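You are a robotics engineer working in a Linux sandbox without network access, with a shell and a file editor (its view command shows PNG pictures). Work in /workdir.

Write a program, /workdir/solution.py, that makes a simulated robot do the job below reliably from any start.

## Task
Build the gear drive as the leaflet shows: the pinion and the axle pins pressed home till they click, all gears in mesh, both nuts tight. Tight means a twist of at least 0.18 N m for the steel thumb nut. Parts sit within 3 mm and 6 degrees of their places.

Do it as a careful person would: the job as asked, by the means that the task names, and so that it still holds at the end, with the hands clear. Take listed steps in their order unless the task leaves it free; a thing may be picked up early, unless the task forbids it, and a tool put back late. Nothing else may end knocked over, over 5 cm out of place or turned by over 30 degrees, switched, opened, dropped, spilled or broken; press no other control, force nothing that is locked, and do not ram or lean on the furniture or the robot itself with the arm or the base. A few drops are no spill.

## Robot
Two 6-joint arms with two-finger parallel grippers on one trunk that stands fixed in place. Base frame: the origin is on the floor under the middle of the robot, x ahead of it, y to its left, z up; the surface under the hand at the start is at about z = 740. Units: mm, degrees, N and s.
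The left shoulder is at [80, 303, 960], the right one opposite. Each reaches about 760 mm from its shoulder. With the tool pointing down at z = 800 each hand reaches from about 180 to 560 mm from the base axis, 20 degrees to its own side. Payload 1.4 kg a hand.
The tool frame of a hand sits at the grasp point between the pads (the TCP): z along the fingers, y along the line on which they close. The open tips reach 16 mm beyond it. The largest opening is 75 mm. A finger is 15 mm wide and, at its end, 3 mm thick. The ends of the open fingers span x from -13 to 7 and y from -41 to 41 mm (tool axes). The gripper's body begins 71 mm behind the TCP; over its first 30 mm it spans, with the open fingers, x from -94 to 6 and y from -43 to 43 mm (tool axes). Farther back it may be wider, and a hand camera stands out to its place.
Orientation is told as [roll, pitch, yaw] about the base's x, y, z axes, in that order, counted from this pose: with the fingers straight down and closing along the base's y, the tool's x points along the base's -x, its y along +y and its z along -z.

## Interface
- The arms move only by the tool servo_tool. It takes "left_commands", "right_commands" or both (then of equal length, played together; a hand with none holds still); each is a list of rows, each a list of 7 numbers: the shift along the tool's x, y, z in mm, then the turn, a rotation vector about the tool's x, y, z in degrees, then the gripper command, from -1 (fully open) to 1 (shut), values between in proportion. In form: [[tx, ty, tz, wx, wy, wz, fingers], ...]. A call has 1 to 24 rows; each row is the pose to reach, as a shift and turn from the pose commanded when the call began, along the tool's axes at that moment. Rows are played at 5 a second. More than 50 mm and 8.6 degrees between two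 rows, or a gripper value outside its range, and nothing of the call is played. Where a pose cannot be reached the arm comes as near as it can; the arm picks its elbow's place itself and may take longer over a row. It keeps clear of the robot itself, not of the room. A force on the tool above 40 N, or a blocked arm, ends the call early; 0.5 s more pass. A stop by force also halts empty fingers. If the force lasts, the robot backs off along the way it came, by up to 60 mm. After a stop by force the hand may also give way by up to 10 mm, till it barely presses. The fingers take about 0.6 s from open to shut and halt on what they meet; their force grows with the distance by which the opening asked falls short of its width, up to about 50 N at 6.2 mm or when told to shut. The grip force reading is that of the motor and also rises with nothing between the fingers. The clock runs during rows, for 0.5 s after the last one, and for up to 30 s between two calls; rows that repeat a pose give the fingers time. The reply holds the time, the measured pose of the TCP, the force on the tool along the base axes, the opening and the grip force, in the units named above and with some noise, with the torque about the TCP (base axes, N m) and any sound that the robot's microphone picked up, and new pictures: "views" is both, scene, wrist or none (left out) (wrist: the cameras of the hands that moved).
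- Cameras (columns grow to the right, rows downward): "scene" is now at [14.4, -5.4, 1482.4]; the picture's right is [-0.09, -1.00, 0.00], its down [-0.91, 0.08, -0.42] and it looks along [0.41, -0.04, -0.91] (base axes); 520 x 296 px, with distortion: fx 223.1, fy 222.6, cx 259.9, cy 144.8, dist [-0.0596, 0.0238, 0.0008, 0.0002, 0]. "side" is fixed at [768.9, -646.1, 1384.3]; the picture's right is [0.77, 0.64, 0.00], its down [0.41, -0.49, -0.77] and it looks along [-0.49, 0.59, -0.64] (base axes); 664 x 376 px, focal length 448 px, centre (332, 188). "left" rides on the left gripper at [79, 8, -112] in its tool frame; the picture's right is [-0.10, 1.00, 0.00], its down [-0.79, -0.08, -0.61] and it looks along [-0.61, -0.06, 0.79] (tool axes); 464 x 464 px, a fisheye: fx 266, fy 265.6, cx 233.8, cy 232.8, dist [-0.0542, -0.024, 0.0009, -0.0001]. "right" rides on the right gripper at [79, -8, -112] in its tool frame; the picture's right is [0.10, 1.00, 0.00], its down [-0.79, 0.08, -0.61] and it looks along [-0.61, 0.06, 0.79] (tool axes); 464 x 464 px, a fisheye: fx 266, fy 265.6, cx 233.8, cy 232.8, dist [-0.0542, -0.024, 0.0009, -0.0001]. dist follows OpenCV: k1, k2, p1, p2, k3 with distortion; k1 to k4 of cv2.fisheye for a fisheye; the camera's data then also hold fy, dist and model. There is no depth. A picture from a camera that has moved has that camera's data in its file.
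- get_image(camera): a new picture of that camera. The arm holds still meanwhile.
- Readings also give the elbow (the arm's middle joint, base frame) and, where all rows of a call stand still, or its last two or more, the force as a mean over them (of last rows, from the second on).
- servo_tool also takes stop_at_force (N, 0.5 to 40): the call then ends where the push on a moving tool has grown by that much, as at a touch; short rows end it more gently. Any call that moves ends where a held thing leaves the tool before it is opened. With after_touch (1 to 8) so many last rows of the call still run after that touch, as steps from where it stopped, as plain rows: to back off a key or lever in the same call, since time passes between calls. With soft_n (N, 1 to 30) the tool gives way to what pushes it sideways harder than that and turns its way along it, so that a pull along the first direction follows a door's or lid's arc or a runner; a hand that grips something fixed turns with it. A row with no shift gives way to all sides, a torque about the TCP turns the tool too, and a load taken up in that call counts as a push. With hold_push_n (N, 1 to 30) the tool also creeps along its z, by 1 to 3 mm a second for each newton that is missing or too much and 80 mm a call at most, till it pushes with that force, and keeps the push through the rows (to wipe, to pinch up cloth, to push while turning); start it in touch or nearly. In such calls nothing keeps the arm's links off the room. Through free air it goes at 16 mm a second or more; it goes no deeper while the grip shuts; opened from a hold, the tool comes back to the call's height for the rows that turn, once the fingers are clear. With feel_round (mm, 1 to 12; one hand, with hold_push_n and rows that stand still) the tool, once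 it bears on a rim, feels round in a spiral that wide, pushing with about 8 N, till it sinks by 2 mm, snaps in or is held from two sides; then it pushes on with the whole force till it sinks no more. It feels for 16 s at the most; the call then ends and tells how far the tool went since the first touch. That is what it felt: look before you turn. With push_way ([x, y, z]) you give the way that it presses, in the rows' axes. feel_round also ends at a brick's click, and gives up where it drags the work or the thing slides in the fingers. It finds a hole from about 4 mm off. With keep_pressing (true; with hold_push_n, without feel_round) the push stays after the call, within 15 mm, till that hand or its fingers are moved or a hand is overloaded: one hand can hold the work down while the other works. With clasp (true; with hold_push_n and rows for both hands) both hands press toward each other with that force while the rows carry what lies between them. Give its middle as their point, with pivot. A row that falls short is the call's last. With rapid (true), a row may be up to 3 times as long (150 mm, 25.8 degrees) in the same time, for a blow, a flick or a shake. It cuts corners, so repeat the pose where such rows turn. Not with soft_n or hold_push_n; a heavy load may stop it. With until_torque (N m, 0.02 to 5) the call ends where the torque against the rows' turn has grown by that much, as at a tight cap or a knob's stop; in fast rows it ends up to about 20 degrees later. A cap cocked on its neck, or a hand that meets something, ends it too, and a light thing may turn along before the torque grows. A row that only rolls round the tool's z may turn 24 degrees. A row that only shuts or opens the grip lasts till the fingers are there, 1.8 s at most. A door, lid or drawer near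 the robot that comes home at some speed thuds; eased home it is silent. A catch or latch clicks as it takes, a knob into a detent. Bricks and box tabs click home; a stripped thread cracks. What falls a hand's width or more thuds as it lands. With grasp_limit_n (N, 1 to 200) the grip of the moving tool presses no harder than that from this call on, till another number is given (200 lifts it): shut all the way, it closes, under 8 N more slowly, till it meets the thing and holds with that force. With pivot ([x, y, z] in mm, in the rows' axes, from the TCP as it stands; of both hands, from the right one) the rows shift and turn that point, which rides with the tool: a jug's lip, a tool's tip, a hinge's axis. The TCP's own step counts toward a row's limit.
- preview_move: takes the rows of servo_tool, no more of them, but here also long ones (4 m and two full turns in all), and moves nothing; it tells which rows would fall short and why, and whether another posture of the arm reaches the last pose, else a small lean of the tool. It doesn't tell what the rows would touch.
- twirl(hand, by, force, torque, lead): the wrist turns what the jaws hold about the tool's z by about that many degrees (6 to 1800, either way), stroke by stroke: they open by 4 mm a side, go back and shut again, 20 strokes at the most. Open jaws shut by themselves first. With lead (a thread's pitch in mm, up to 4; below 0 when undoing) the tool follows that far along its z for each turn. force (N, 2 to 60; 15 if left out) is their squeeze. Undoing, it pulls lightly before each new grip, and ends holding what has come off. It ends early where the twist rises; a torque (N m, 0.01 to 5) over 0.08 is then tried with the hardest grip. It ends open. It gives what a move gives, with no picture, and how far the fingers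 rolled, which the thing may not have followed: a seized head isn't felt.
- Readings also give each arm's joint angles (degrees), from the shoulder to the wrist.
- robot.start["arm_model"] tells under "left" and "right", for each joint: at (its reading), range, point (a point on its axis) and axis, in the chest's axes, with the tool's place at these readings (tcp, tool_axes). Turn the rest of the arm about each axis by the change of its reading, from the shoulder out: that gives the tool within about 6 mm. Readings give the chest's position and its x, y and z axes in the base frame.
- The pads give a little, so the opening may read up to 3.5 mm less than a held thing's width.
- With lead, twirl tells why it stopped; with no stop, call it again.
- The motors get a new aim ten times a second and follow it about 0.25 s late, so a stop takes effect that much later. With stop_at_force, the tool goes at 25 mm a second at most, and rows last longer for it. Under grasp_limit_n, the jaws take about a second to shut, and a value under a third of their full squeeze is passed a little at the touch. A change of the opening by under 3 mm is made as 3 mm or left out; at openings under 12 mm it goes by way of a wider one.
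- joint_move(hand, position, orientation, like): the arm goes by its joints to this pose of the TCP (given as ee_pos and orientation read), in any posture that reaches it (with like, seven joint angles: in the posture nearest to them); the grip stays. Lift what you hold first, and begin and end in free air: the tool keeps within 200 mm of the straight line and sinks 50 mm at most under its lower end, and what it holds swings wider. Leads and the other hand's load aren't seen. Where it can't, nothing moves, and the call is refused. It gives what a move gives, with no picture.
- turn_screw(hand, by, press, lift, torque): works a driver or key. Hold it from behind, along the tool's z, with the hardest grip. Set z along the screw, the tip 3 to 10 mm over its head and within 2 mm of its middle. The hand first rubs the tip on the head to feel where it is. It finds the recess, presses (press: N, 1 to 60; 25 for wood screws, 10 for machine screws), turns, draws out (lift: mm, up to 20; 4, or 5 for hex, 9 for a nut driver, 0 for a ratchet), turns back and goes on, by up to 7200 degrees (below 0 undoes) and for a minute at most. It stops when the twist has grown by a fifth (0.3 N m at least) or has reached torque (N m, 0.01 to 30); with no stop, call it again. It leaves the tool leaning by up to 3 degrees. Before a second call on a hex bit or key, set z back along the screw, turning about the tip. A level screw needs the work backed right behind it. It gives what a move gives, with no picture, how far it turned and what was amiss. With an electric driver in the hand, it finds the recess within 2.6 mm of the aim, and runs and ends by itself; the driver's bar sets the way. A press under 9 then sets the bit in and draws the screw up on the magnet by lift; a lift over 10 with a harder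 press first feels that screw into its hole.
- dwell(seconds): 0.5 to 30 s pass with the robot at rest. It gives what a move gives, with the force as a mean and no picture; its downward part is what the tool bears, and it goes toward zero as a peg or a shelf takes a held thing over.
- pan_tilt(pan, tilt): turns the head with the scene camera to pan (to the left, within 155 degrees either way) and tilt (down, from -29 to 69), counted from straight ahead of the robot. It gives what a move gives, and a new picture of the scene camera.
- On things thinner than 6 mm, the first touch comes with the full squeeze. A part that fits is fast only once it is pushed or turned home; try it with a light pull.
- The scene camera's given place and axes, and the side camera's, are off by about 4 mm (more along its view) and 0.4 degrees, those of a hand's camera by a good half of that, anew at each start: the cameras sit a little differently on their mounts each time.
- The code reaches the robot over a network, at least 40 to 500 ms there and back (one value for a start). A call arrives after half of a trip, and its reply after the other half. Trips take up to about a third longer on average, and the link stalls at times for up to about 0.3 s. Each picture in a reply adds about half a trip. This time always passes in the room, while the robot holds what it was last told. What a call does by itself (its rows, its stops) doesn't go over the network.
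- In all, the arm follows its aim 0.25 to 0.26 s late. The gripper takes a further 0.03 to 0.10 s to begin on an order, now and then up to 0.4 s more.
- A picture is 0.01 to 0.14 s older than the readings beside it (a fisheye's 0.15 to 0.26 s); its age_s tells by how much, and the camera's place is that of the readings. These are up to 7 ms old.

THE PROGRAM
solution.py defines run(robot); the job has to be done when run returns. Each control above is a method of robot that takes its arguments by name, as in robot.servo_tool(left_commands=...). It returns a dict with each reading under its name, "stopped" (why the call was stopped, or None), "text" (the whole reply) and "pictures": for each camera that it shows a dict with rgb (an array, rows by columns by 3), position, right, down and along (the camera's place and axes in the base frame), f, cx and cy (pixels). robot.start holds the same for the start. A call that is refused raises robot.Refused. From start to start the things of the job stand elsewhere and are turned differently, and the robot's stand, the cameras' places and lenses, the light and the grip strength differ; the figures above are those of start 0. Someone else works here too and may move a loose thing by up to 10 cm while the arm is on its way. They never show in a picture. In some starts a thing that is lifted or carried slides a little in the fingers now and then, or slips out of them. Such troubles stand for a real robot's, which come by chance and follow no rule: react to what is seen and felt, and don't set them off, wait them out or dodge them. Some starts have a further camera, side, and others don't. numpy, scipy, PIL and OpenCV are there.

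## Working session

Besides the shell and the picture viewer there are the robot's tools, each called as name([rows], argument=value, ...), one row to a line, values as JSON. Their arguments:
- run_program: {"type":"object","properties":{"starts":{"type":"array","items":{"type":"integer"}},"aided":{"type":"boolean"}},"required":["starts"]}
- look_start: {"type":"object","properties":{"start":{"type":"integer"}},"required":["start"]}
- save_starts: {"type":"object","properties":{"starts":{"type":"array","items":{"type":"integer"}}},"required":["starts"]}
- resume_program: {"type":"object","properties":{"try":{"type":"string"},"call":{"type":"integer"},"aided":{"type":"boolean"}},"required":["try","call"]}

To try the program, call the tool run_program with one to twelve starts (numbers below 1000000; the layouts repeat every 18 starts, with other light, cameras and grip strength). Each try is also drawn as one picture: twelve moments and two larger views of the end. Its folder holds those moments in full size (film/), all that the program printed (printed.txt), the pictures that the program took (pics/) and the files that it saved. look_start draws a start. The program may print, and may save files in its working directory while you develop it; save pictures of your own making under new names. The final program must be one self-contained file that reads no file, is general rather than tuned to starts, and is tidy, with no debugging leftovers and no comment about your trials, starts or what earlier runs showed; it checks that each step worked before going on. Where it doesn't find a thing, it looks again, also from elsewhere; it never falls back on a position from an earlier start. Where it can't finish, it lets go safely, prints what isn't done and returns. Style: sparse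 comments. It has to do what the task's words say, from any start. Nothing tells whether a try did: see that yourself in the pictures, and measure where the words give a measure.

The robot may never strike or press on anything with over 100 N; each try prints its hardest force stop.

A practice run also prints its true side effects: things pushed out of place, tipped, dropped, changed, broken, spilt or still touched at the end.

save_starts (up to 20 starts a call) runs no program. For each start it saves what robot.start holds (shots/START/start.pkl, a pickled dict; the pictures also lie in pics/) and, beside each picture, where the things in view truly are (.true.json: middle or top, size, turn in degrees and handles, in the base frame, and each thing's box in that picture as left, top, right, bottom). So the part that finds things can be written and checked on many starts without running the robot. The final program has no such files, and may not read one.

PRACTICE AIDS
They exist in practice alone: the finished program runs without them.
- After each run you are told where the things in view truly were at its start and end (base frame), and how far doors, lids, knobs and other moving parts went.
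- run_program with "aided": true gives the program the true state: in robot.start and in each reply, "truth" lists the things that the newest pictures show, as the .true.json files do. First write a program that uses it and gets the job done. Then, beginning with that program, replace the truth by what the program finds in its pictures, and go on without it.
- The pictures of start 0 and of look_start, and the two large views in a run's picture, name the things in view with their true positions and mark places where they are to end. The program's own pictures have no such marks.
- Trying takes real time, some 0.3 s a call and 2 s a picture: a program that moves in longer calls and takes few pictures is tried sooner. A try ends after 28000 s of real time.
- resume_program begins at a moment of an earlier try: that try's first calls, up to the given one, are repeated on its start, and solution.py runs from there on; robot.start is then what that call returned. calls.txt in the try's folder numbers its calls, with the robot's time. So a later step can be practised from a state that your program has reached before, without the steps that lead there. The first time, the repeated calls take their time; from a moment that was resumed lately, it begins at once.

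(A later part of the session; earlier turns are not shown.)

```bash
cd /workdir && cat src/b_edges* src/c_view* src/g_room* src/h_find*
```

```text
# ---------------------------------------------------------------- edge models
# An edge point is a row of 12: place, tangent, outward way, and the colour step
# from outside to inside (zero where any step will do).

ANY = (0, 0, 0)
LIGHT = (0.45, 0.45, 0.45)
DARK = (-0.45, -0.45, -0.45)
PALE = (0, 1, 0)
GREY = (-1.3, -0.3, 1.8)
RED = (0.6, -0.9, 0)
YELLOW = (0.2, 0.6, -1)
ORANGE = (0.9, -0.3, -0.8)
BLUE = (-0.8, 0, 0.8)
WOOD = (1.2, 0, -0.8)
TEAL = (-1.2, 0.4, 0.4)


def edge_rows(places, tangents, outward, step):
    places = np.asarray(places, float)
    return np.hstack([np.broadcast_to(np.asarray(a, float), places.shape)
                      for a in (places, tangents, outward, step)])


def arc(centre, radius, step=ANY, first=0, last=360, gap=1.2):
    count = max(5, int(radius * np.radians(last - first) / gap))
    out = radial(first + (np.arange(count) + 0.5) * (last - first) / count)
    return edge_rows(np.array(centre) + radius * out, np.cross(UP, out), out, step)


def line(a, b, outward, step=ANY, gap=2.0):
    a, b = np.array(a, float), np.array(b, float)
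    count = max(1, int(norm(b - a) / gap))
    return edge_rows(a + np.outer((np.arange(count) + 0.5) / count, b - a), unit(b - a), outward, step)


def outline(corners, height, step=ANY, gap=2.0):
    """The edges along corners that run counterclockwise."""
    corners = np.c_[corners, np.full(len(corners), height)]
    ways = np.diff(corners, axis=0)
    counts = np.maximum(norm(ways) // gap, 1).astype(int)
    side = np.repeat(np.arange(len(ways)), counts)
    shares = (np.arange(len(side)) - (np.cumsum(counts) - counts)[side] + 0.5) / counts[side]
    tangents = unit(ways)[side]
    return edge_rows(corners[side] + shares[:, None] * ways[side], tangents, np.cross(tangents, UP), step)


def facing(edges, eye):
    return ((eye - edges[:, :3]) * edges[:, 6:9]).sum(1) > 0


def top_rim(edges, eye, crease=LIGHT):
    """A top's outline: where its wall shows, it is only a crease."""
    edges[facing(edges, eye), 9:] = crease
    return edges


def flanks(centre, radius, foot, top, eye, step):
    way = eye[:2] - centre
    half = np.degrees(np.arccos(min(1, radius / norm(way))))
    middle = np.degrees(np.arctan2(way[1], way[0]))
    return np.vstack([line(np.r_[centre, foot] + radius * out, np.r_[centre, top] + radius * out, out, step, 1.2)
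                      for out in radial(middle + np.array([-half, half]))])


def drum(centre, radius, foot, top, eye, step, crease=LIGHT):
    low = arc((*centre, foot), radius, step)
    return np.vstack([top_rim(arc((*centre, top), radius, step), eye, crease), low[facing(low, eye)],
                      flanks(centre, radius, foot, top, eye, step)])


def cog(teeth, radius, foot, top, eye, step):
    """A toothed wheel; ten teeth have a tooth on the x axis, more have a gap there."""
    profile = [(radius - 3.6, -2.0, 0), (radius, -0.6, 0), (radius, 0.6, 0), (radius - 3.6, 2.0, 0)]
    corners = moved(spin((np.arange(teeth + 1) + 0.5 * (teeth > 10)) * 360 / teeth), profile).reshape(-1, 3)
    rim = outline(corners[:4 * teeth + 1, :2], top, step)
    low = rim - np.r_[(top - foot) * UP, np.zeros(9)]
    toward = (unit(low[:, :2]) * unit(eye[:2] - low[:, :2])).sum(1) > 0.5
    return np.vstack([top_rim(rim, eye), low[toward & facing(low, eye) & (norm(low[:, :2]) > radius - 1)]])


# ---------------------------------------------------------------- pictures

MAT_COLOUR = np.array([140, 121, 98], np.float32)


def finger_thickness(depth):
    return np.interp(depth, (0, 27, 60), (2.9, 7.9, 22.1))


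def finger_back(depth):
    return -7.2 - 0.81 * depth


def finger_edges(opening):
    rows = []
    for s in (-1, 1):
        front = [(6.5, s * (opening / 2 + finger_thickness(d)), 16 - d) for d in (3, 27, 55)]
        back = [(finger_back(d), s * (opening / 2 + 0.06 + 0.034 * d), 16 - d) for d in (4, 55)]
        rows += [line(a, b, (0, s, 0), DARK) for a, b in zip(front, front[1:])]
        rows += [line(*back, (0, -s, 0), DARK, 3),
                 line((4, s * opening / 2, 16), (-5, s * opening / 2, 16), (0, -s, 0), DARK, 1.2),
                 line((6.5, s * (opening / 2 + 1), 16), (6.5, s * (opening / 2 + 2), 16), UP, DARK, 0.3)]
    return np.vstack(rows)


def in_gripper(points, opening, margin):
    x, y, z = np.moveaxis(points, -1, 0)
    depth = np.clip(16 - z, 0, 60)
    side = abs(y) - opening / 2
    finger = ((z < 16 + margin) & (x < 7 + margin) & (x > finger_back(depth) - margin)
              & (side > -margin) & (side < finger_thickness(depth) + margin))
    return finger | ((z < -58) & (x < 10) & (abs(y) < 60))


def sample(image, pixels):
    flat = pixels.reshape(-1, 2).astype(np.float32)
    padded = np.pad(flat, ((0, 1024 - len(flat) % 1024), (0, 0))).reshape(-1, 1024, 2)
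    values = cv2.remap(image, padded, None, cv2.INTER_LINEAR, borderMode=cv2.BORDER_REPLICATE)
    return values.reshape(-1, *image.shape[2:])[:len(flat)].reshape(pixels.shape[:-1] + image.shape[2:])


class View:
    """A picture with its lens, its pose and what the hand hides in it."""

    def __init__(self, picture):
        self.rgb = picture['rgb'].astype(np.float32)
        self.size = np.array(self.rgb.shape[1::-1])
        self.focal = np.array([picture['f'], picture.get('fy', picture['f'])])
        self.centre = np.array([picture['cx'], picture['cy']])
        self.fisheye = picture.get('model') == 'fisheye'
        self.dist = np.array(picture.get('dist', np.zeros(5)), float)
        axes = np.array([picture['right'], picture['down'], picture['along']], float).T
        self.pose = frame(picture['position'], Rotation.from_matrix(axes).as_rotvec(degrees=True))
        self.mount = None
        self.opening = 75.0
        self.held = []
        self.blurs = {}

    @cached_property
    def clear(self):
        """A picture that is 1 wherever the hand hides nothing, for a fisheye."""
        bent = (grid(*(np.arange(1.5, size, 4) for size in self.size)) - self.centre) / self.focal
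        angles = np.linspace(0, 1.2, 60)
        radii = (self.pixels(radial(90 - np.degrees(angles))[:, [0, 2, 1]]) - self.centre)[:, 0] / self.focal[0]
        angles = np.interp(norm(bent), radii, angles)[:, None]
        seen = self.shows(300 * np.hstack([np.sin(angles) * unit(bent), np.cos(angles)]), 3)
        return cv2.resize(cv2.erode(np.float32(seen).reshape(self.size // 4).T, None), tuple(self.size))

    def pixels(self, points):
        """Pixels of points given in the camera's frame."""
        x, y, z = np.moveaxis(points, -1, 0)
        k = self.dist
        if self.fisheye:
            r = np.hypot(x, y) + 1e-9
            angle = np.minimum(np.arctan2(r, z), 1.3)
            s = angle * angle
            scale = angle * (1 + s * (k[0] + s * (k[1] + s * (k[2] + s * k[3])))) / r
            return np.stack([x * scale, y * scale], -1) * self.focal + self.centre
        x, y = x / np.maximum(z, 1e-3), y / np.maximum(z, 1e-3)
        s = np.minimum(x * x + y * y, 4)
        scale = 1 + s * (k[0] + s * (k[1] + s * k[4]))
        bent = [x * scale + 2 * k[2] * x * y + k[3] * (s + 2 * x * x),
                y * scale + 2 * k[3] * x * y + k[2] * (s + 2 * y * y)]
        return np.stack(bent, -1) * self.focal + self.centre

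    def shows(self, points, margin=1.5):
        """Which points of the camera's frame are in the picture and not behind the hand."""
        pixels = self.pixels(points)
        seen = ((pixels > 4) & (pixels < self.size - 5)).all(-1) & (points[..., 2] > 0)
        if self.fisheye:
            seen &= norm(pixels - self.centre) < 0.92 * self.focal[0]
        if self.mount is None:
            return seen
        near = points[seen]
        steps = np.minimum(np.arange(50, 190, 2.5), norm(near)[:, None] - 2)
        rays = moved(self.mount, unit(near)[:, None] * steps[..., None])
        free = ~in_gripper(rays, self.opening, margin).any(1)
        for pose, cylinders in self.held:
            to_part = inverse(pose) @ self.mount
            free &= ~blocked(moved(to_part, near), to_part[:3, 3], cylinders)
        seen[seen] = free
        return seen

    def blurred(self, sigma):
        if sigma not in self.blurs:
            self.blurs[sigma] = cv2.GaussianBlur(self.rgb, (0, 0), sigma)
        return self.blurs[sigma]

    def likeness(self, tint):
        """How well each pixel has this tint; a third number lets dark pixels count as well."""
        logs = np.log((self.blurred(0.7) + 8) / (MAT_COLOUR + 8))
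        tints = logs[..., ::2] - logs[..., 1:2]
        tints /= np.maximum(1, 2 * norm(tints))[..., None]
        like = np.exp(-4 * (norm(tints - tint[:2]) / norm(tint[:2])) ** 2)
        if len(tint) > 2:
            like = np.maximum(0.7 * like * (logs[..., 1] < 0.2), np.clip((tint[2] - logs[..., 1]) / 0.4, 0, 1))
        return np.float32(like)

    def balance(self, mat_points):
        """Scales the colours so that the mat looks the same in every picture."""
        points = moved(inverse(self.pose), mat_points)
        colours = sample(self.blurred(1.0), self.pixels(points[self.shows(points, 5)])) + 1
        if len(colours) >= 20:
            green = colours[:, 1:2]
            self.rgb = self.rgb * (MAT_COLOUR / np.median(colours / green, 0) / np.median(green)).astype(np.float32)
            self.blurs = {}


def probe(view, pixels, normals, steps, reach, span):
    """How far along each normal the best colour step lies, and how strong it is."""
    pace = max(0.5, span / 2)
    half = int(round(span / pace))
    count = int(np.ceil(reach / pace)) + 1 + half
    offsets = np.arange(-count, count + 1) * pace
    places = pixels[:, None] + offsets[:, None] * normals[:, None]
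    profile = sample(view.blurred(max(0.8, span / 2)), places)
    change = profile[:, :-2 * half] - profile[:, 2 * half:]
    offsets = offsets[half + 1:-half - 1]
    score = np.where(steps.any(1)[:, None], (change * steps[:, None]).sum(2), 0.7 * norm(change))
    before, here, after = score[:, :-2], score[:, 1:-1], score[:, 2:]
    peaks = np.where((here >= before) & (here > after), np.maximum(here, 0), 0)
    best = np.argmax(np.sqrt(peaks) * np.exp(-0.5 * (offsets / reach) ** 2), 1)
    before, here, after = (a[np.arange(len(best)), best] for a in (before, peaks, after))
    between = np.clip(0.5 * (before - after) / np.minimum(before - 2 * here + after, -1e-6), -0.5, 0.5)
    return offsets[best] + pace * between, here


@dataclass
class Fit:
    values: np.ndarray
    cov: np.ndarray
    edges: np.ndarray
    hits: np.ndarray

    @property
    def share(self):
        return self.hits.sum() / max(len(self.hits), 12)


def fit(view, model, place, cov, start=None, reach=None, margin=1.5):
    """Moves a model till its edges lie on the picture's.

    place(values) is the model's pose in the camera's frame; the values are
    expected near zero with covariance cov. One more unknown, the width that
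    blur adds to every shape, is fitted along with them.
    """
    count = len(cov)
    values = np.r_[np.zeros(count) if start is None else start, 0.0]
    prior = np.diag(np.r_[np.zeros(count), 0.2 ** -2])
    prior[:count, :count] = np.linalg.inv(cov)
    nudges = np.vstack([np.zeros(count), 1e-3 * np.eye(count)])
    if reach is None:
        pose = place(values[:count])
        points = model(inverse(pose)[:3, 3], True)[:, :3]
        tried = view.pixels(moved(place(values[:count] + np.vstack([nudges[0], np.linalg.cholesky(cov).T])), points))
        reach = np.clip(2 * np.median(norm(norm(tried[1:] - tried[0]).T)), 3, 35)
    for reach in [*np.geomspace(reach, 2, 2 + int(2.2 * np.log(reach / 2))), 2]:
        pose = place(values[:count])
        edges = model(inverse(pose)[:3, 3], reach > 5)
        edges = edges[view.shows(moved(pose, edges[:, :3]), margin)]
        if len(edges) < 6:
            return Fit(np.zeros(count), cov, edges, np.zeros(len(edges), bool))
        pixels, along, out = (view.pixels(moved(pose, edges[:, :3] + 0.1 * way))
                              for way in (0, edges[:, 3:6], edges[:, 6:9]))
        normals = unit(along - pixels)[:, ::-1] * (-1, 1)
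        normals *= np.where(((out - pixels) * normals).sum(1) < 0, -1, 1)[:, None]
        shift, strength = probe(view, pixels, normals, edges[:, 9:], reach, np.clip(reach / 4, 1, 4))
        goal = (pixels * normals).sum(1) + shift
        trust = np.where(strength > 4, np.minimum(strength / 20, 1), 0)
        for scale in (0.7 * reach, 0.4 * reach, max(0.25 * reach, 0.5)):
            tried = (view.pixels(moved(place(values[:count] + nudges), edges[:, :3])) * normals).sum(2)
            miss = tried[0] + values[count] - goal
            slopes = np.c_[(tried[1:] - tried[0]).T / 1e-3, np.ones(len(miss))]
            weight = trust / (1 + (miss / scale) ** 2) ** 2 / (2 * scale) ** 2
            precision = slopes.T @ (slopes * weight[:, None]) + prior
            values = values - np.linalg.solve(precision, slopes.T @ (weight * miss) + prior @ values)
    return Fit(values[:count], np.linalg.inv(precision)[:count, :count], edges, (trust > 0) & (abs(miss) < 0.8))


# ---------------------------------------------------------------- keeping clear

def box_points(low, high, gap):
    axes = [np.linspace(a, b, int(np.ceil((b - a) / gap)) + 1) for a, b in zip(low, high)]
    points = grid(*axes)
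    return points[((points == low) | (points == high)).any(1)]


@cache
def hand_points(opening):
    """Points on the fingers, the gripper's body, the camera and the wrist."""
    points = [box_points((-94, -43, -101), (6, 43, -71), 15), box_points((70, -20, -136), (101, 20, -105), 11),
              box_points((-80, -36, -240), (-8, 36, -120), 36), box_points((0, -10, -126), (70, 10, -116), 20)]
    for depth in np.r_[0:40:5, 40:88:8]:
        inner, outer = opening / 2, opening / 2 + finger_thickness(depth)
        ring = box_points((finger_back(depth), inner, 0), (7, outer, 0), 5 + depth / 12)
        ring = ring[(ring[:, 0] == 7) | (ring[:, 1] == inner) | (ring[:, 1] == outer)] + (16 - depth) * UP
        points += [ring, ring * (1, -1, 1)]
    return np.vstack(points)


def box_gap(points, low, high):
    outside = np.maximum(low - points, points - high)
    return norm(np.maximum(outside, 0)) + np.minimum(outside.max(-1), 0)


def cylinder_gap(points, cylinders):
    x, y, radius, foot, top = np.asarray(cylinders, float).T
    side = np.hypot(points[..., :1] - x, points[..., 1:2] - y) - radius
    end = np.maximum(foot - points[..., 2:], points[..., 2:] - top)
    return (np.hypot(np.maximum(side, 0), np.maximum(end, 0)) + np.minimum(np.maximum(side, end), 0)).min(-1)


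def room_gap(points, robot):
    """Room between points and the plate, the leaflet and the robot's plinth."""
    x, y, z = np.moveaxis(points, -1, 0)
    leaflet = np.maximum(0.86 * (245 - y) + 0.51 * z, abs(x) - 215)
    in_robot = moved(inverse(robot), points)
    return np.minimum.reduce([box_gap(points, (-142, -57, -5), (142, 57, DECK)), leaflet - 10,
                              box_gap(in_robot, (-80, -410, 700), (153, 410, 895)) - 3])


def extent(shape):
    x, y, radius, _, top = np.asarray(shape.cylinders, float).T
    return np.hypot(np.hypot(x, y) + radius, top).max()


def surface(shape):
    return np.vstack([(x, y, z) + radius * radial(np.arange(0, 360, 30))
                      for x, y, radius, foot, top in shape.cylinders for z in (foot, top)])


# ---------------------------------------------------------------- finding things

def find_plate(view, table):
    """The plate's pose in the robot's frame, from a picture of the head's camera."""
    pace = 4.0
    xs, ys = np.arange(60, 800, pace), np.arange(-500, 500, pace)
    points = moved(inverse(view.pose), grid(xs, ys, [table + DECK])).reshape(len(xs), len(ys), 3)
    top = sample(view.blurred(0.7), view.pixels(points))
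    top /= np.median(top, (0, 1)) / MAT_COLOUR
    best = (0, None)
    for yaw in range(0, 360, 4):
        cells = grid(np.arange(-42, 43) * pace, np.arange(-42, 43) * pace, [0])
        x, y, _ = moved(spin(-yaw), cells).T
        model = np.where(((abs(x) < 130) & (abs(y) < 45))[:, None], (225, 195, 135), MAT_COLOUR)
        grey = (abs(np.hypot(x - RING, y) - 28) < 3.5) & (x < RING + 20)
        model[grey | (np.hypot(x[:, None] - SOCKETS, y[:, None]).min(1) < 9)] = 120
        mask = ((abs(x) < 160) & (abs(y) < 80)).reshape(85, 85)
        model = (model.reshape(85, 85, 3) - model[mask.ravel()].mean(0)) * mask[..., None]
        match = cv2.matchTemplate(top, model.astype(np.float32), cv2.TM_CCORR)
        inside = mask.astype(np.float32)
        sums = np.dstack([cv2.matchTemplate(top[..., k], inside, cv2.TM_CCORR) for k in range(3)])
        spread = cv2.matchTemplate((top ** 2).sum(2), inside, cv2.TM_CCORR) - (sums ** 2).sum(2) / mask.sum()
        _, score, _, (j, i) = cv2.minMaxLoc(match / np.sqrt(np.maximum(spread, 1e5) * (model ** 2).sum()))
        if score > best[0]:
            best = (score, frame((xs[i + 42], ys[j + 42], table), yaw * UP))
    score, rough = best
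    if score < 0.55:
        return None
    found = fit(view, Plate().edges, lambda values: inverse(view.pose) @ rough @ twist(values),
                np.diag([8, 8, 15, 0.05, 0.05, 3]) ** 2, reach=4)
    return rough @ twist(found.values) if found.share > 0.4 else None


CELL = 2.0
CELLS = np.arange(-470, 471, CELL), np.arange(-240, 241, CELL)


def from_above(views, tint, height):
    """A map of how well the pictures show this tint at this height, and of where they show anything."""
    total = weight = np.float32(1e-12)
    for view in views:
        points = np.float32(moved(inverse(view.pose), grid(*CELLS, [height])))
        pixels = np.clip(view.pixels(points), 0, view.size - 1)
        nearness = sample(view.clear, pixels) * (100 / norm(points)) ** 4
        total, weight = total + nearness * sample(view.likeness(tint), pixels), weight + nearness
    seen = weight > 1e-4
    return [np.float32(image).reshape(len(CELLS[0]), -1) for image in (seen * total / weight, seen)]


def contrast(like, seen, inside, outside):
    """The mean likeness under one mask less that under another, at every place."""
    means = []
    for mask in (inside, outside):
        sums = [cv2.filter2D(image, -1, np.float32(mask / mask.sum())) for image in (like, seen)]
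        means.append(sums[0] / np.maximum(sums[1], 0.75))
    return means[0] - means[1]


def candidates(shape, views):
    """Poses on the mat at which the colours suggest this shape, each with its score."""
    reach = 70 if shape is BAR else int(shape.badge[1] / CELL) + 5
    cells = CELL * grid(*2 * [np.arange(-reach, reach + 1)], [0]).reshape(2 * reach + 1, -1, 3)
    if shape is BAR:
        maps, yaws = from_above(views, TINTS[shape.step], BAR.rest + BAR.height), np.arange(0, 180, 4)
        beyond = [(abs(moved(spin(-yaw), cells)) - (128, 11, 99)).max(-1) for yaw in yaws]
        scores = np.array([contrast(*maps, out < 0, (out > 2) & (out < 10)) for out in beyond])
    else:
        inner, outer, *heights = shape.badge
        yaws, radii = [0], norm(cells)
        masks = (radii >= inner) & (radii <= outer), abs(radii - outer - 6) <= 2.5
        scores = np.mean([[contrast(*from_above(views, TINTS[shape.step], z), *masks)] for z in heights], 0)
    best = scores.max(0)
    peaks = np.argwhere((best == cv2.dilate(best, np.ones((9, 9)))) & (best > 0.15))
    found = [(best[i, j], frame((CELLS[0][i], CELLS[1][j], BAR.rest * (shape is BAR)), yaws[scores[:, i, j].argmax()] * UP))
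             for i, j in peaks]
    return sorted(found, key=lambda pair: -pair[0])


def best_turn(view, shape, pose):
    """The turn about its axis at which the part's marks stand out most; pose is in the camera's frame."""
    marks, turns = shape.marks(), shape.turns
    points = moved(pose @ spin(turns), marks[:, :3])
    seen = sample(view.clear, view.pixels(points))
    if shape.teeth:
        local = moved(spin(turns), marks[:, :3]).reshape(-1, 3)
        seen *= ~blocked(local, inverse(pose)[:3, 3], shape.solid).reshape(seen.shape)
    colours = np.log(sample(view.blurred(0.7), view.pixels(points)) + 8)
    score = 0
    for level in np.unique(marks[:, 2]) if shape.teeth else [marks[:, 2]]:
        weight = (seen * (marks[:, 2] == level))[..., None]
        mean = (weight * colours).sum((0, 1)) / (weight.sum() + 1e-6)
        score = score + (weight * (colours - mean) * marks[:, 3:]).sum((1, 2))
    return turns[np.argmax(score)]


def measure(view, shape, model, pose, spread, pivot=np.eye(4), fresh=False):
    """Fits a part that is expected at pose in the camera's frame, give or take spread about its pivot."""
    def place(values):
        return pose @ pivot @ twist(values) @ inverse(pivot)

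    cov = np.diag(spread) ** 2
    start = None
    if shape.teeth:
        start = fit(view, lambda eye, coarse: model(eye, True), place, cov).values
    turn = spin(best_turn(view, shape, pose if start is None else place(start)) if shape.teeth or fresh and shape.keyed else 0)
    found = fit(view, model, lambda values: place(values) @ turn, cov, start, 2.5 if shape.teeth else None)
    return place(found.values) @ turn, found
```

```bash
cd /workdir && cat src/i_bench* src/j_work*
```

```text
# ---------------------------------------------------------------- the workplace

HOME = np.array([-35, -8, 104, 76, 90, 0.0])
SURE = 0.45


@dataclass(eq=False)
class Thing:
    shape: object
    pose: np.ndarray
    fixed: bool = False
    lost: bool = False

    def gap(self, points):
        return cylinder_gap(moved(inverse(self.pose), points.reshape(-1, 3)), self.shape.cylinders).reshape(points.shape[:-1])


class Bench:
    """Both arms and what is known of the things before them."""

    def __init__(self, robot):
        self.robot = robot
        self.arms = [Arm(robot, 'left'), Arm(robot, 'right')]
        self.plate = Thing(Plate(), np.eye(4), True)
        self.things = []
        self.wanted = dict(KIT)
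        self.random = np.random.default_rng(0)

    def gap(self, arm, poses, opening, without=(), load=None):
        """The least room round the hand in each of these poses, the mat aside."""
        points = hand_points(round(opening))
        if load:
            points = np.vstack([points, moved(load.pose, surface(load.shape))])
        points = moved(np.reshape(poses, (-1, 4, 4)), points)
        gaps = room_gap(points, twist(arm.chain.errors[:6]) @ arm.chain.stand)
        for thing in [self.plate] + self.things:
            if thing not in without:
                near = (norm(points - thing.pose[:3, 3]) < extent(thing.shape) + 25)
                gaps[near] = np.minimum(gaps[near], thing.gap(points[near]))
        return gaps.min(1, initial=25)

    def lowest(self, arm, poses, opening=None):
        points = hand_points(round(arm.opening if opening is None else opening))
        if arm.held:
            points = np.vstack([points, moved(arm.held.pose, surface(arm.held.shape))])
        return moved(poses, points)[..., 2].min(-1)

    def way_up(self, arm, joints, floor):
        """Joints that lift the hand and its load above floor, straight up as far as that goes."""
        path, pose = [joints], arm.chain.pose(joints)
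        heights = np.arange(20, floor - self.lowest(arm, pose) + 20, 20)
        if len(heights):
            for higher, solved in zip(*arm.chain.solve(raised(pose, heights), joints)):
                if not (solved and higher[2] > 28):
                    break
                path.append(higher)
        while self.lowest(arm, arm.chain.pose(path[-1])) < floor - 1 and len(path) < 30:
            path.append(np.minimum(path[-1] + (0, -3, 0, 3, 0, 0), arm.chain.limits[:, 1] - 3))
        return path

    def travel(self, arm, goal, settle=False, **options):
        """Moves to these joints over everything that stands in the way."""
        ending = arm.run_up(goal) if settle else [goal]
        opening = max(arm.opening, options.get('opening') or 0)
        for floor in (80, 115, 160, 210):
            up, down = self.way_up(arm, arm.joints, floor), self.way_up(arm, ending[0], floor)
            count = int(abs(down[-1] - up[-1]).max() / 1.5) + 2
            across = arm.chain.pose(np.linspace(up[-1], down[-1], count))
            if min(self.gap(arm, across, opening, load=arm.held).min(), self.lowest(arm, across).min()) > 16:
                break
        else:
            raise Trouble(f'there is no free way for the {arm.side} arm')
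        shares = (1 - np.cos(np.linspace(0, np.pi, count // 4 + 2)[1:, None])) / 2
        arm.follow(up[1:] + list(up[-1] + shares * (down[-1] - up[-1])) + down[-2::-1] + list(ending[1:]),
                   learn=settle, **options)

    def park(self, arm):
        if abs(arm.joints - HOME).max() > 5:
            self.travel(arm, HOME, hold=0)
            arm.jump(HOME)

    def use(self, arm):
        for other in self.arms:
            if other is not arm:
                self.park(other)

    def unhidden(self, thing, edges, eye):
        """The edges of a thing that no other thing hides."""
        for other in [self.plate] + self.things:
            if other is not thing and not other.lost:
                to_other = inverse(other.pose) @ thing.pose
                wider = np.array(other.shape.cylinders, float) + (0, 0, 1, 0, 0.5)
                edges = edges[~blocked(moved(to_other, edges[:, :3]), moved(to_other, eye), wider)]
        return edges

    def sight_plate(self, arm, view):
        """Corrects the arm's model by where the picture shows the plate."""
        cov = arm.chain.doubt(arm.joints, arm.mount)[1]
        vague = np.trace(cov[:3, :3]) > 30
        for attempt in range(8 if vague else 1):
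            start = self.random.multivariate_normal(np.zeros(6), cov) if attempt else None
            found = fit(view, lambda eye, coarse: self.unhidden(self.plate, Plate().edges(eye, coarse), eye),
                        lambda values: inverse(view.pose @ twist(values)), cov, start)
            if found.share > 0.65 and found.hits.sum() > (120 if vague else 40):
                arm.chain.learn(arm.joints, arm.mount, found.values, found.cov)
                view.pose = arm.pose @ arm.mount
                return True
        return False

    def showing(self, view, thing):
        """The share of a thing's edges that a picture can show."""
        pose = inverse(view.pose) @ thing.pose
        edges = thing.shape.edges(inverse(pose)[:3, 3], True)
        free = self.unhidden(thing, edges, inverse(pose)[:3, 3])
        return view.shows(moved(pose, free[:, :3])).sum() / len(edges)

    def sight(self, view, thing, spread, fresh=False):
        """Where the picture shows a standing thing, and how well it fits there."""
        pose, found = measure(view, thing.shape,
                              lambda eye, coarse: self.unhidden(thing, thing.shape.edges(eye, coarse), eye),
                              inverse(view.pose) @ thing.pose, spread, fresh=fresh)
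        return view.pose @ pose, found

    def confirm(self, views, thing, fresh=False):
        """Checks a loose thing in its best picture and corrects its pose. Gives the share of edges found."""
        ranks = [(self.showing(view, thing), norm(view.pose[:3, 3] - thing.pose[:3, 3]), view) for view in views]
        showing, distance, view = max(ranks, key=lambda rank: rank[0] ** 2 / rank[1])
        if showing < 0.55 or distance > 480:
            return None
        pose, found = self.sight(view, thing, (3, 3, 0.7, 0.2, 0.2, 3), fresh)
        if found.share > SURE:
            thing.pose = frame((*pose[:2, 3], thing.pose[2, 3]), heading(pose) * UP)
        return found.share

    def update(self, views, near=np.inf):
        """Checks the loose things in these pictures, and searches them for what is missing."""
        for thing in self.things:
            if not thing.fixed and min(norm(view.pose[:3, 3] - thing.pose[:3, 3]) for view in views) < near:
                share = self.confirm(views, thing)
                thing.lost = thing.lost if share is None else share < SURE
        for shape, count in self.wanted.items():
            missing = count - len(self.loose(shape))
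            if missing <= 0:
                continue
            finds = []
            for score, pose in [pair for pair in candidates(shape, views) if self.vacant(pair[1][:3, 3])][:missing + 3]:
                thing = Thing(shape, pose)
                share = self.confirm(views, thing, fresh=True) or 0
                if share > SURE and score * share > 0.22:
                    finds.append((score * share, thing))
            for _, thing in sorted(finds, key=lambda pair: -pair[0]):
                if len(self.loose(shape)) < count and self.vacant(thing.pose[:3, 3]):
                    lost = [other for other in self.things if other.shape is shape and other.lost]
                    if lost:
                        self.things.remove(min(lost, key=lambda other: norm(other.pose[:3, 3] - thing.pose[:3, 3])))
                    self.things.append(thing)

    def loose(self, shape):
        return [thing for thing in self.things if thing.shape is shape and not (thing.fixed or thing.lost)]

    def vacant(self, place):
        column = np.array([(*place[:2], z) for z in (3, 14)])
        return ((abs(place[0]) > 133 or abs(place[1]) > 48)
                and all(thing.lost or thing.gap(column).min() > 3 for thing in self.things))

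    def viewpoints(self, arm, spots, tilts, height):
        """Joints from which the hand's camera sees one of these spots."""
        options = grid(range(len(spots)), np.arange(0, 360, 20), tilts)
        poses = hand_pose((0, 0, height), options[:, 1], options[:, 2])
        eyes, ways = moved(poses, arm.mount[None, :3, 3])[:, 0], poses[:, :3, :3] @ (-0.26, 0, 0.97)
        seen = eyes - ways * eyes[:, 2:] / ways[:, 2:]
        poses[:, :2, 3] = np.array(spots, float)[options[:, 0].astype(int), :2] - seen[:, :2]
        joints, good = arm.chain.reach(poses)
        good[good] = (self.gap(arm, poses[good], 75) > 20) & (self.lowest(arm, poses[good], 75) > height - 45)
        return joints[good], options[good]

    def find_stand(self):
        for arm in self.arms:
            arm.jump(HOME)
        for pan, tilt in ((0, 60), (15, 55), (-15, 55), (0, 45), (0, 68)):
            plate = find_plate(View(self.robot.pan_tilt(pan=pan, tilt=tilt)['pictures']['scene']), 745)
            if plate is not None:
                for arm in self.arms:
                    arm.chain.stand = inverse(plate)
                return
        raise Trouble('the base plate is not to be seen')

    def calibrate(self, arm):
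        """Looks at the plate from the postures in which the arm's model is least sure."""
        self.use(arm)
        seen = 0
        for attempt in range(12):
            if seen < 2:
                joints, options = self.viewpoints(arm, [(0, 0)], (10, 25), 170)
                order = np.argsort(abs(wrapped(options[:, 1] - 90)) + abs(joints[:, 5]) / 2 + options[:, 2])
                goal = joints[order[attempt % len(order)]]
            else:
                joints, _ = self.viewpoints(arm, [(-50, 0), (50, 0)], (-15, 0, 20, 40), 135)
                goal = max(joints, key=lambda q: np.linalg.slogdet(arm.chain.doubt(q, arm.mount)[1])[1])
            self.travel(arm, goal, look=True, opening=75)
            view = arm.view()
            if attempt < 3:
                arm.fit_mount(view)
            seen += self.sight_plate(arm, view)
            if seen == 8:
                return
        if seen < 4:
            raise Trouble(f'the {arm.side} camera does not find the plate')


# ---------------------------------------------------------------- handling parts

TILTS = np.array([-35, -25, -15, -5, 5, 15, 25, 35, 45, 53])
SPOTS = [(90, -110), (300, -100), (300, 110), (90, 130)]


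@dataclass
class Seat:
    """Where a part belongs. Its foot meets its mate at the height mouth.

    pitch is the turn after which the part fits again, 0 for any turn.
    """
    pose: np.ndarray
    mouth: float
    pitch: float = 0


@dataclass
class Grasp:
    cost: float
    arm: Arm = None
    thing: Thing = None
    grip: Grip = None
    yaw: float = 0
    tilt: float = 0

    @property
    def pose(self):
        turn = heading(self.thing.pose) if self.grip.yaws else 0
        return frame(self.thing.pose[:3, 3], turn * UP) @ self.grip.hand(self.yaw, self.tilt)


@dataclass(eq=False)
class Held:
    """A part in the fingers, with its pose in the hand's frame now and as it was taken."""
    shape: object
    grip: Grip
    pose: np.ndarray
    taken: np.ndarray


class Worker(Bench):
    """Finds, takes and sets parts."""

    def survey(self, arm, scatter=0):
        """Pictures of this arm's half of the mat."""
        self.use(arm)
        views = []
        for spot in np.array(SPOTS) * (-1 if arm.side == 'left' else 1, 1):
            spot = spot + self.random.uniform(-scatter, scatter, 2)
            joints, options = self.viewpoints(arm, [spot], (-20, -10, 0, 10, 20, 30, 40), 200 - scatter)
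            if len(joints):
                costs = abs(joints[:, 5]) / 3 + abs(options[:, 2]) + self.random.uniform(0, scatter, len(joints))
                self.travel(arm, joints[costs.argmin()], look=True, opening=75)
                views.append(self.look(arm))
        return views

    def prepare(self):
        self.find_stand()
        views = []
        for arm in self.arms:
            self.calibrate(arm)
            views += self.survey(arm)
        self.update(views)
        for score, pose in candidates(STAND, views):
            if score > 0.4 and self.vacant(pose[:3, 3]):
                self.things.append(Thing(STAND, pose, True))

    def seek(self, shape):
        """The loose things of a shape; looks for them if none is known."""
        for thing in [thing for thing in self.things if thing.shape is shape and thing.lost]:
            arm = self.arms[int(moved(inverse(self.arms[0].chain.stand), thing.pose[:3, 3])[1] < 0)]
            joints, options = self.viewpoints(arm, [thing.pose[:2, 3]], (-20, -10, 0, 10, 20, 30, 40), 190)
            if len(joints) and not self.loose(shape):
                self.use(arm)
                self.travel(arm, joints[np.argmin(abs(joints[:, 5]) / 3 + abs(options[:, 2]))], look=True, opening=75)
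                self.update([self.look(arm)], 400)
        for scatter in (0, 40, 60):
            for arm in self.arms:
                if not self.loose(shape):
                    self.update(self.survey(arm, scatter))
        if not self.loose(shape):
            raise Trouble(f'no {shape.name} is to be seen')
        return self.loose(shape)

    def look(self, arm):
        view = arm.view()
        self.sight_plate(arm, view)
        return view

    def sight_held(self, arm, view, start, spread):
        """Where the picture shows the part to be in the hand."""
        held, hidden = arm.held, view.held
        hand = inverse(start)
        pivot = frame(moved(hand, PAD)[2] * UP, hand_yaw(hand) * UP)
        view.held = []
        pose, found = measure(view, held.shape, held.shape.edges, inverse(arm.mount) @ start, spread, pivot)
        view.held = hidden
        return arm.mount @ pose, found

    def check_hold(self, arm):
        """Looks at the plate and at the part in the fingers, which may have slid."""
        held = arm.held
        if arm.opening < held.grip.width - 5:
            raise Trouble(f'the {held.shape.name} has slipped out of the fingers')
        view = self.look(arm)
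        pose, found = self.sight_held(arm, view, held.taken, (0.5, 0.4, 1.2, 0.3, 0.6, 1.5))
        slid, other = self.sight_held(arm, view, held.taken, (2.5, 0.5, 4, 0.4, 5, 2))
        if other.hits.sum() > 1.2 * found.hits.sum() + 3 and other.share > SURE:
            held.pose = held.taken = slid
        elif found.share > 0.35:
            held.pose = pose
        return view

    def effort(self, arm, poses, lift, opening, without=()):
        """How awkward it is to work in each pose and to rise from it; infinite where it cannot be done."""
        joints, good = arm.chain.reach(poses)
        costs = np.full(len(poses), np.inf)
        if good.any():
            higher, solved = arm.chain.solve(raised(poses[good], lift), joints[good])
            gaps = self.gap(arm, poses[good], opening, without)
            possible = solved & arm.chain.roomy(higher) & (gaps > 1.8)
            possible &= moved(poses[good], hand_points(round(opening)))[..., 2].min(1) > 2
            strain = np.maximum(0, 65 - higher[:, 2]) / 2 + np.maximum(0, abs(higher[:, 5]) - 60) / 5
            costs[good] = np.where(possible, strain + 60 / np.maximum(gaps, 1), np.inf)
        return costs

    def plan(self, thing, seat=None):
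        """The best grasp of a thing with which it also goes to its seat, if one is given."""
        best = Grasp(np.inf)
        for arm in self.arms:
            for grip in thing.shape.grips if seat is None else thing.shape.grips[:1]:
                yaws = grip.yaws or np.arange(0, 360, 15)
                tilts = TILTS if seat is None else TILTS[TILTS <= 25]
                hands = grip.hand(*grid(yaws, tilts).T)
                opening = grip.width + grip.spare
                start = thing.pose if grip.yaws else frame(thing.pose[:3, 3])
                costs = self.effort(arm, start @ hands, max(25, thing.shape.height - grip.floor + 12), opening, [thing])
                costs = costs.reshape(len(yaws), -1) + np.maximum(tilts, -tilts / 2) + grip.cost
                if seat is not None and costs.min() < np.inf:
                    put = self.effort(arm, seat.pose @ hands, seat.mouth - seat.pose[2, 3] + 14, opening, [thing])
                    put = put.reshape(len(yaws), -1)
                    costs += put if thing.shape.keyed else put.min(0)
                i, j = np.unravel_index(costs.argmin(), costs.shape)
                if costs[i, j] < best.cost:
                    best = Grasp(costs[i, j], arm, thing, grip, yaws[i], tilts[j])
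        return best

    def pick(self, grasp):
        arm, thing, grip = grasp.arm, grasp.thing, grasp.grip
        shape, opening = thing.shape, grip.width + grip.spare
        over = shape.height - grip.floor + 6
        self.use(arm)
        start = arm.chain.reach(raised(grasp.pose, over))[0]
        self.travel(arm, self.way_up(arm, start, 80)[-1], look=True, opening=opening)
        for near in (False, True):
            before = thing.pose
            if near:
                arm.follow(self.way_up(arm, start, 80)[-2::-1] or [start], hold=0)
                arm.settle(raised(grasp.pose, over), 1.5)
            self.update([self.look(arm)], 200 if near else 280)
            if thing.lost or thing not in self.things or norm(thing.pose[:3, 3] - before[:3, 3]) > 6:
                raise Trouble(f'the {shape.name} is not where it was')
            if self.gap(arm, grasp.pose, opening, [thing])[0] < 1:
                raise Trouble(f'something is in the way of the {shape.name}')
        if norm(arm.miss(grasp.pose)[:2]) > 1.5:
            arm.settle(raised(grasp.pose, over), 1.2)
        for _ in range(3):
            arm.glide(grasp.pose, 3)
            if arm.miss(grasp.pose)[2] > -1.2:
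                break
        arm.rest(opening=0, hold=3, look=True)
        if not -4.5 < arm.opening - grip.width < 1.5:
            self.let_go(arm, opening, over + 10)
            raise Trouble(f'the fingers did not close on the {shape.name}')
        view = self.look(arm)
        pose = inverse(arm.pose) @ thing.pose
        pose[1, 3] -= moved(pose, moved(inverse(pose), PAD)[2] * UP)[1]
        arm.held = Held(shape, grip, pose, pose)
        pose, found = self.sight_held(arm, view, pose, (1.5, 0.5, 0.5, 0.4, 0.3, 3))
        if found.share > 0.35:
            arm.held.pose = arm.held.taken = pose
        self.things.remove(thing)
        self.wanted[shape] -= 1
        if shape is STOOD_PIN:
            arm.held.shape = PIN
            self.things.append(Thing(HOLDER, thing.pose, True))
        arm.glide(raised(arm.pose, 22), 4)

    def let_go(self, arm, opening, rise):
        arm.rest(hold=1)
        arm.rest(opening=opening, hold=3)
        arm.held = None
        arm.glide(raised(arm.pose, rise), 6, look=True)

    def hand_at(self, arm, seat, yaw):
        """The hand's pose that has the held part on its seat, looking as near toward yaw as that allows."""
        turn = wrapped(yaw - hand_yaw(seat.pose @ inverse(arm.held.pose)))
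        if seat.pitch:
            turn = np.round(turn / seat.pitch) * seat.pitch
        return seat.pose @ spin(turn) @ inverse(arm.held.pose)

    def bring(self, arm, seat):
        """Carries the held part to over its seat; gives the hand's yaw there."""
        grip, lift = arm.held.grip, seat.mouth - seat.pose[2, 3]
        hands = self.hand_at(arm, seat, np.arange(0, 360, 10))
        costs = self.effort(arm, hands, lift + 12, grip.width + grip.spare)
        if costs.min() == np.inf:
            raise Trouble(f'the {arm.held.shape.name} cannot be brought to its place as it is held')
        hand = hands[np.argmin(costs + abs(wrapped(hand_yaw(hands) - 90)) / 30)]
        self.travel(arm, arm.chain.reach(raised(hand, lift + 12))[0], settle=True, look=True)
        return hand_yaw(hand)

    def foot(self, arm):
        return arm.pose @ arm.held.pose

    def insert(self, arm, seat, depth=5):
        """Brings the held part's foot past the mouth; after a miss, it measures where the foot has landed."""
        yaw, lift = self.bring(arm, seat), seat.mouth - seat.pose[2, 3]
        self.check_hold(arm)
        for attempt in range(12):
            aside = frame(self.random.normal(0, 0.25 * max(0, attempt - 2), 3) * (1, 1, 0))
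            arm.settle(raised(aside @ self.hand_at(arm, seat, yaw), lift + 5), 0.7)
            if attempt == 0:
                self.check_hold(arm)
                if norm(arm.miss(self.hand_at(arm, seat, yaw))[:2]) > 0.8:
                    arm.settle(raised(self.hand_at(arm, seat, yaw), lift + 5), 0.7)
            goal = aside @ self.hand_at(arm, seat, yaw)
            arm.glide(raised(goal, lift - depth - 5), 1.4, look=True)
            self.check_hold(arm)
            trace('insert', attempt, self.foot(arm)[:3, 3] - (*seat.pose[:2, 3], seat.mouth), lean(self.foot(arm)), arm.force)
            if self.foot(arm)[2, 3] < seat.mouth - 3:
                return yaw
            arm.glide(raised(arm.pose, 8), 3, hold=0)
        raise Trouble(f'the {arm.held.shape.name} does not go in')

    def push_home(self, arm, seat, yaw, forces, click=False):
        goal = self.hand_at(arm, seat, yaw)
        arm.heard = ''
        arm.glide(goal, 4)
        for force in forces:
            trace('home', force, self.foot(arm)[:3, 3] - seat.pose[:3, 3], lean(self.foot(arm)), arm.force, arm.heard)
            if 'click' in arm.heard if click else self.foot(arm)[2, 3] < seat.pose[2, 3] + 0.7:
                break
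            arm.press(goal, force)
        trace('home', self.foot(arm)[:3, 3] - seat.pose[:3, 3], lean(self.foot(arm)), arm.force, arm.heard)

    def release(self, arm, pose, spread):
        """Lets the part go and looks at it; gives it as a thing, where it is seen."""
        held = arm.held
        thing = Thing(held.shape, frame(pose[:3, 3], heading(self.foot(arm)) * UP), True)
        self.things.append(thing)
        self.let_go(arm, held.grip.width + held.grip.spare, held.shape.height - held.grip.floor + 14)
        seen, found = self.sight(self.look(arm), thing, spread)
        trace('released', seen[:3, 3] - pose[:3, 3], heading(seen), found.share)
        if found.share > 0.35:
            thing.pose = frame(seen[:3, 3], heading(seen) * UP)
        return thing, found.share > 0.35

    def set_down(self, arm, seat=None):
        """Stands the held part on a free spot of the mat, if possible one from which it gets to its seat."""
        held = arm.held
        radius = max(np.hypot(x, y) + r for x, y, r, _, _ in held.shape.cylinders)
        spots = grid(np.arange(-350, 351, 35), np.arange(-165, 166, 33), [4])
        room = np.minimum.reduce([room_gap(spots, arm.chain.stand)] + [thing.gap(spots) for thing in self.things])
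        spots = spots[room > radius + 18] * (1, 1, 0)
        centre = np.r_[(self.foot(arm) if seat is None else seat.pose)[0, 3], -60, 0]
        spots = spots[np.argsort(norm(spots - centre))[:30]]
        poses = frame(spots[:, None], np.outer(np.arange(0, 360, 30), UP)).reshape(-1, 4, 4)
        costs = self.effort(arm, poses @ inverse(held.pose), 20, held.grip.width + 16)
        costs += norm(poses[:, :3, 3] - centre) / 12
        order = [i for i in np.argsort(costs) if costs[i] < np.inf]
        if not order:
            raise Trouble(f'there is no room to put the {held.shape.name} down')
        if not held.shape.keyed:
            order = [i for k, i in enumerate(order) if i // 12 not in np.array(order[:k]) // 12]
        if seat is not None:
            order = sorted(order[:14], key=lambda i: costs[i] + min(self.plan(Thing(held.shape, poses[i]), seat).cost, 500))
        pose = poses[order[0]]
        self.travel(arm, arm.chain.reach(raised(pose @ inverse(held.pose), 14))[0], settle=True, look=True)
        self.check_hold(arm)
        goal = self.hand_at(arm, Seat(pose, 0), hand_yaw(arm.pose))
        arm.settle(raised(goal, 6), 2)
        arm.glide(raised(goal, -3), 1.5)
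        held.grip = Grip(held.grip.width, held.grip.floor, 16)
        thing, seen = self.release(arm, frame((*self.foot(arm)[:2, 3], 0)), (2.5, 2.5, 0.4, 0.2, 0.2, 3))
        thing.fixed, thing.lost, thing.pose[2, 3] = False, not seen, 0
        self.wanted[thing.shape] = self.wanted.get(thing.shape, 0) + 1

    def fetch(self, shape, seat):
        """Takes a part so that it can go to its seat, by way of a nearer spot if need be; gives the arm."""
        for _ in range(4):
            things = self.seek(shape)
            grasp = min((self.plan(thing, seat) for thing in things), key=lambda grasp: grasp.cost)
            trace('plan', shape.name, grasp.cost, grasp.arm and grasp.arm.side, grasp.yaw, grasp.tilt)
            if grasp.cost < np.inf:
                self.pick(grasp)
                return grasp.arm
            grasp = min((self.plan(thing) for thing in things), key=lambda grasp: grasp.cost)
            trace('stage', grasp.cost, grasp.arm and grasp.arm.side, grasp.yaw, grasp.tilt)
            if grasp.cost == np.inf:
                break
            self.pick(grasp)
            self.set_down(grasp.arm, seat)
        raise Trouble(f'there is no way to take the {shape.name} to its place')
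```

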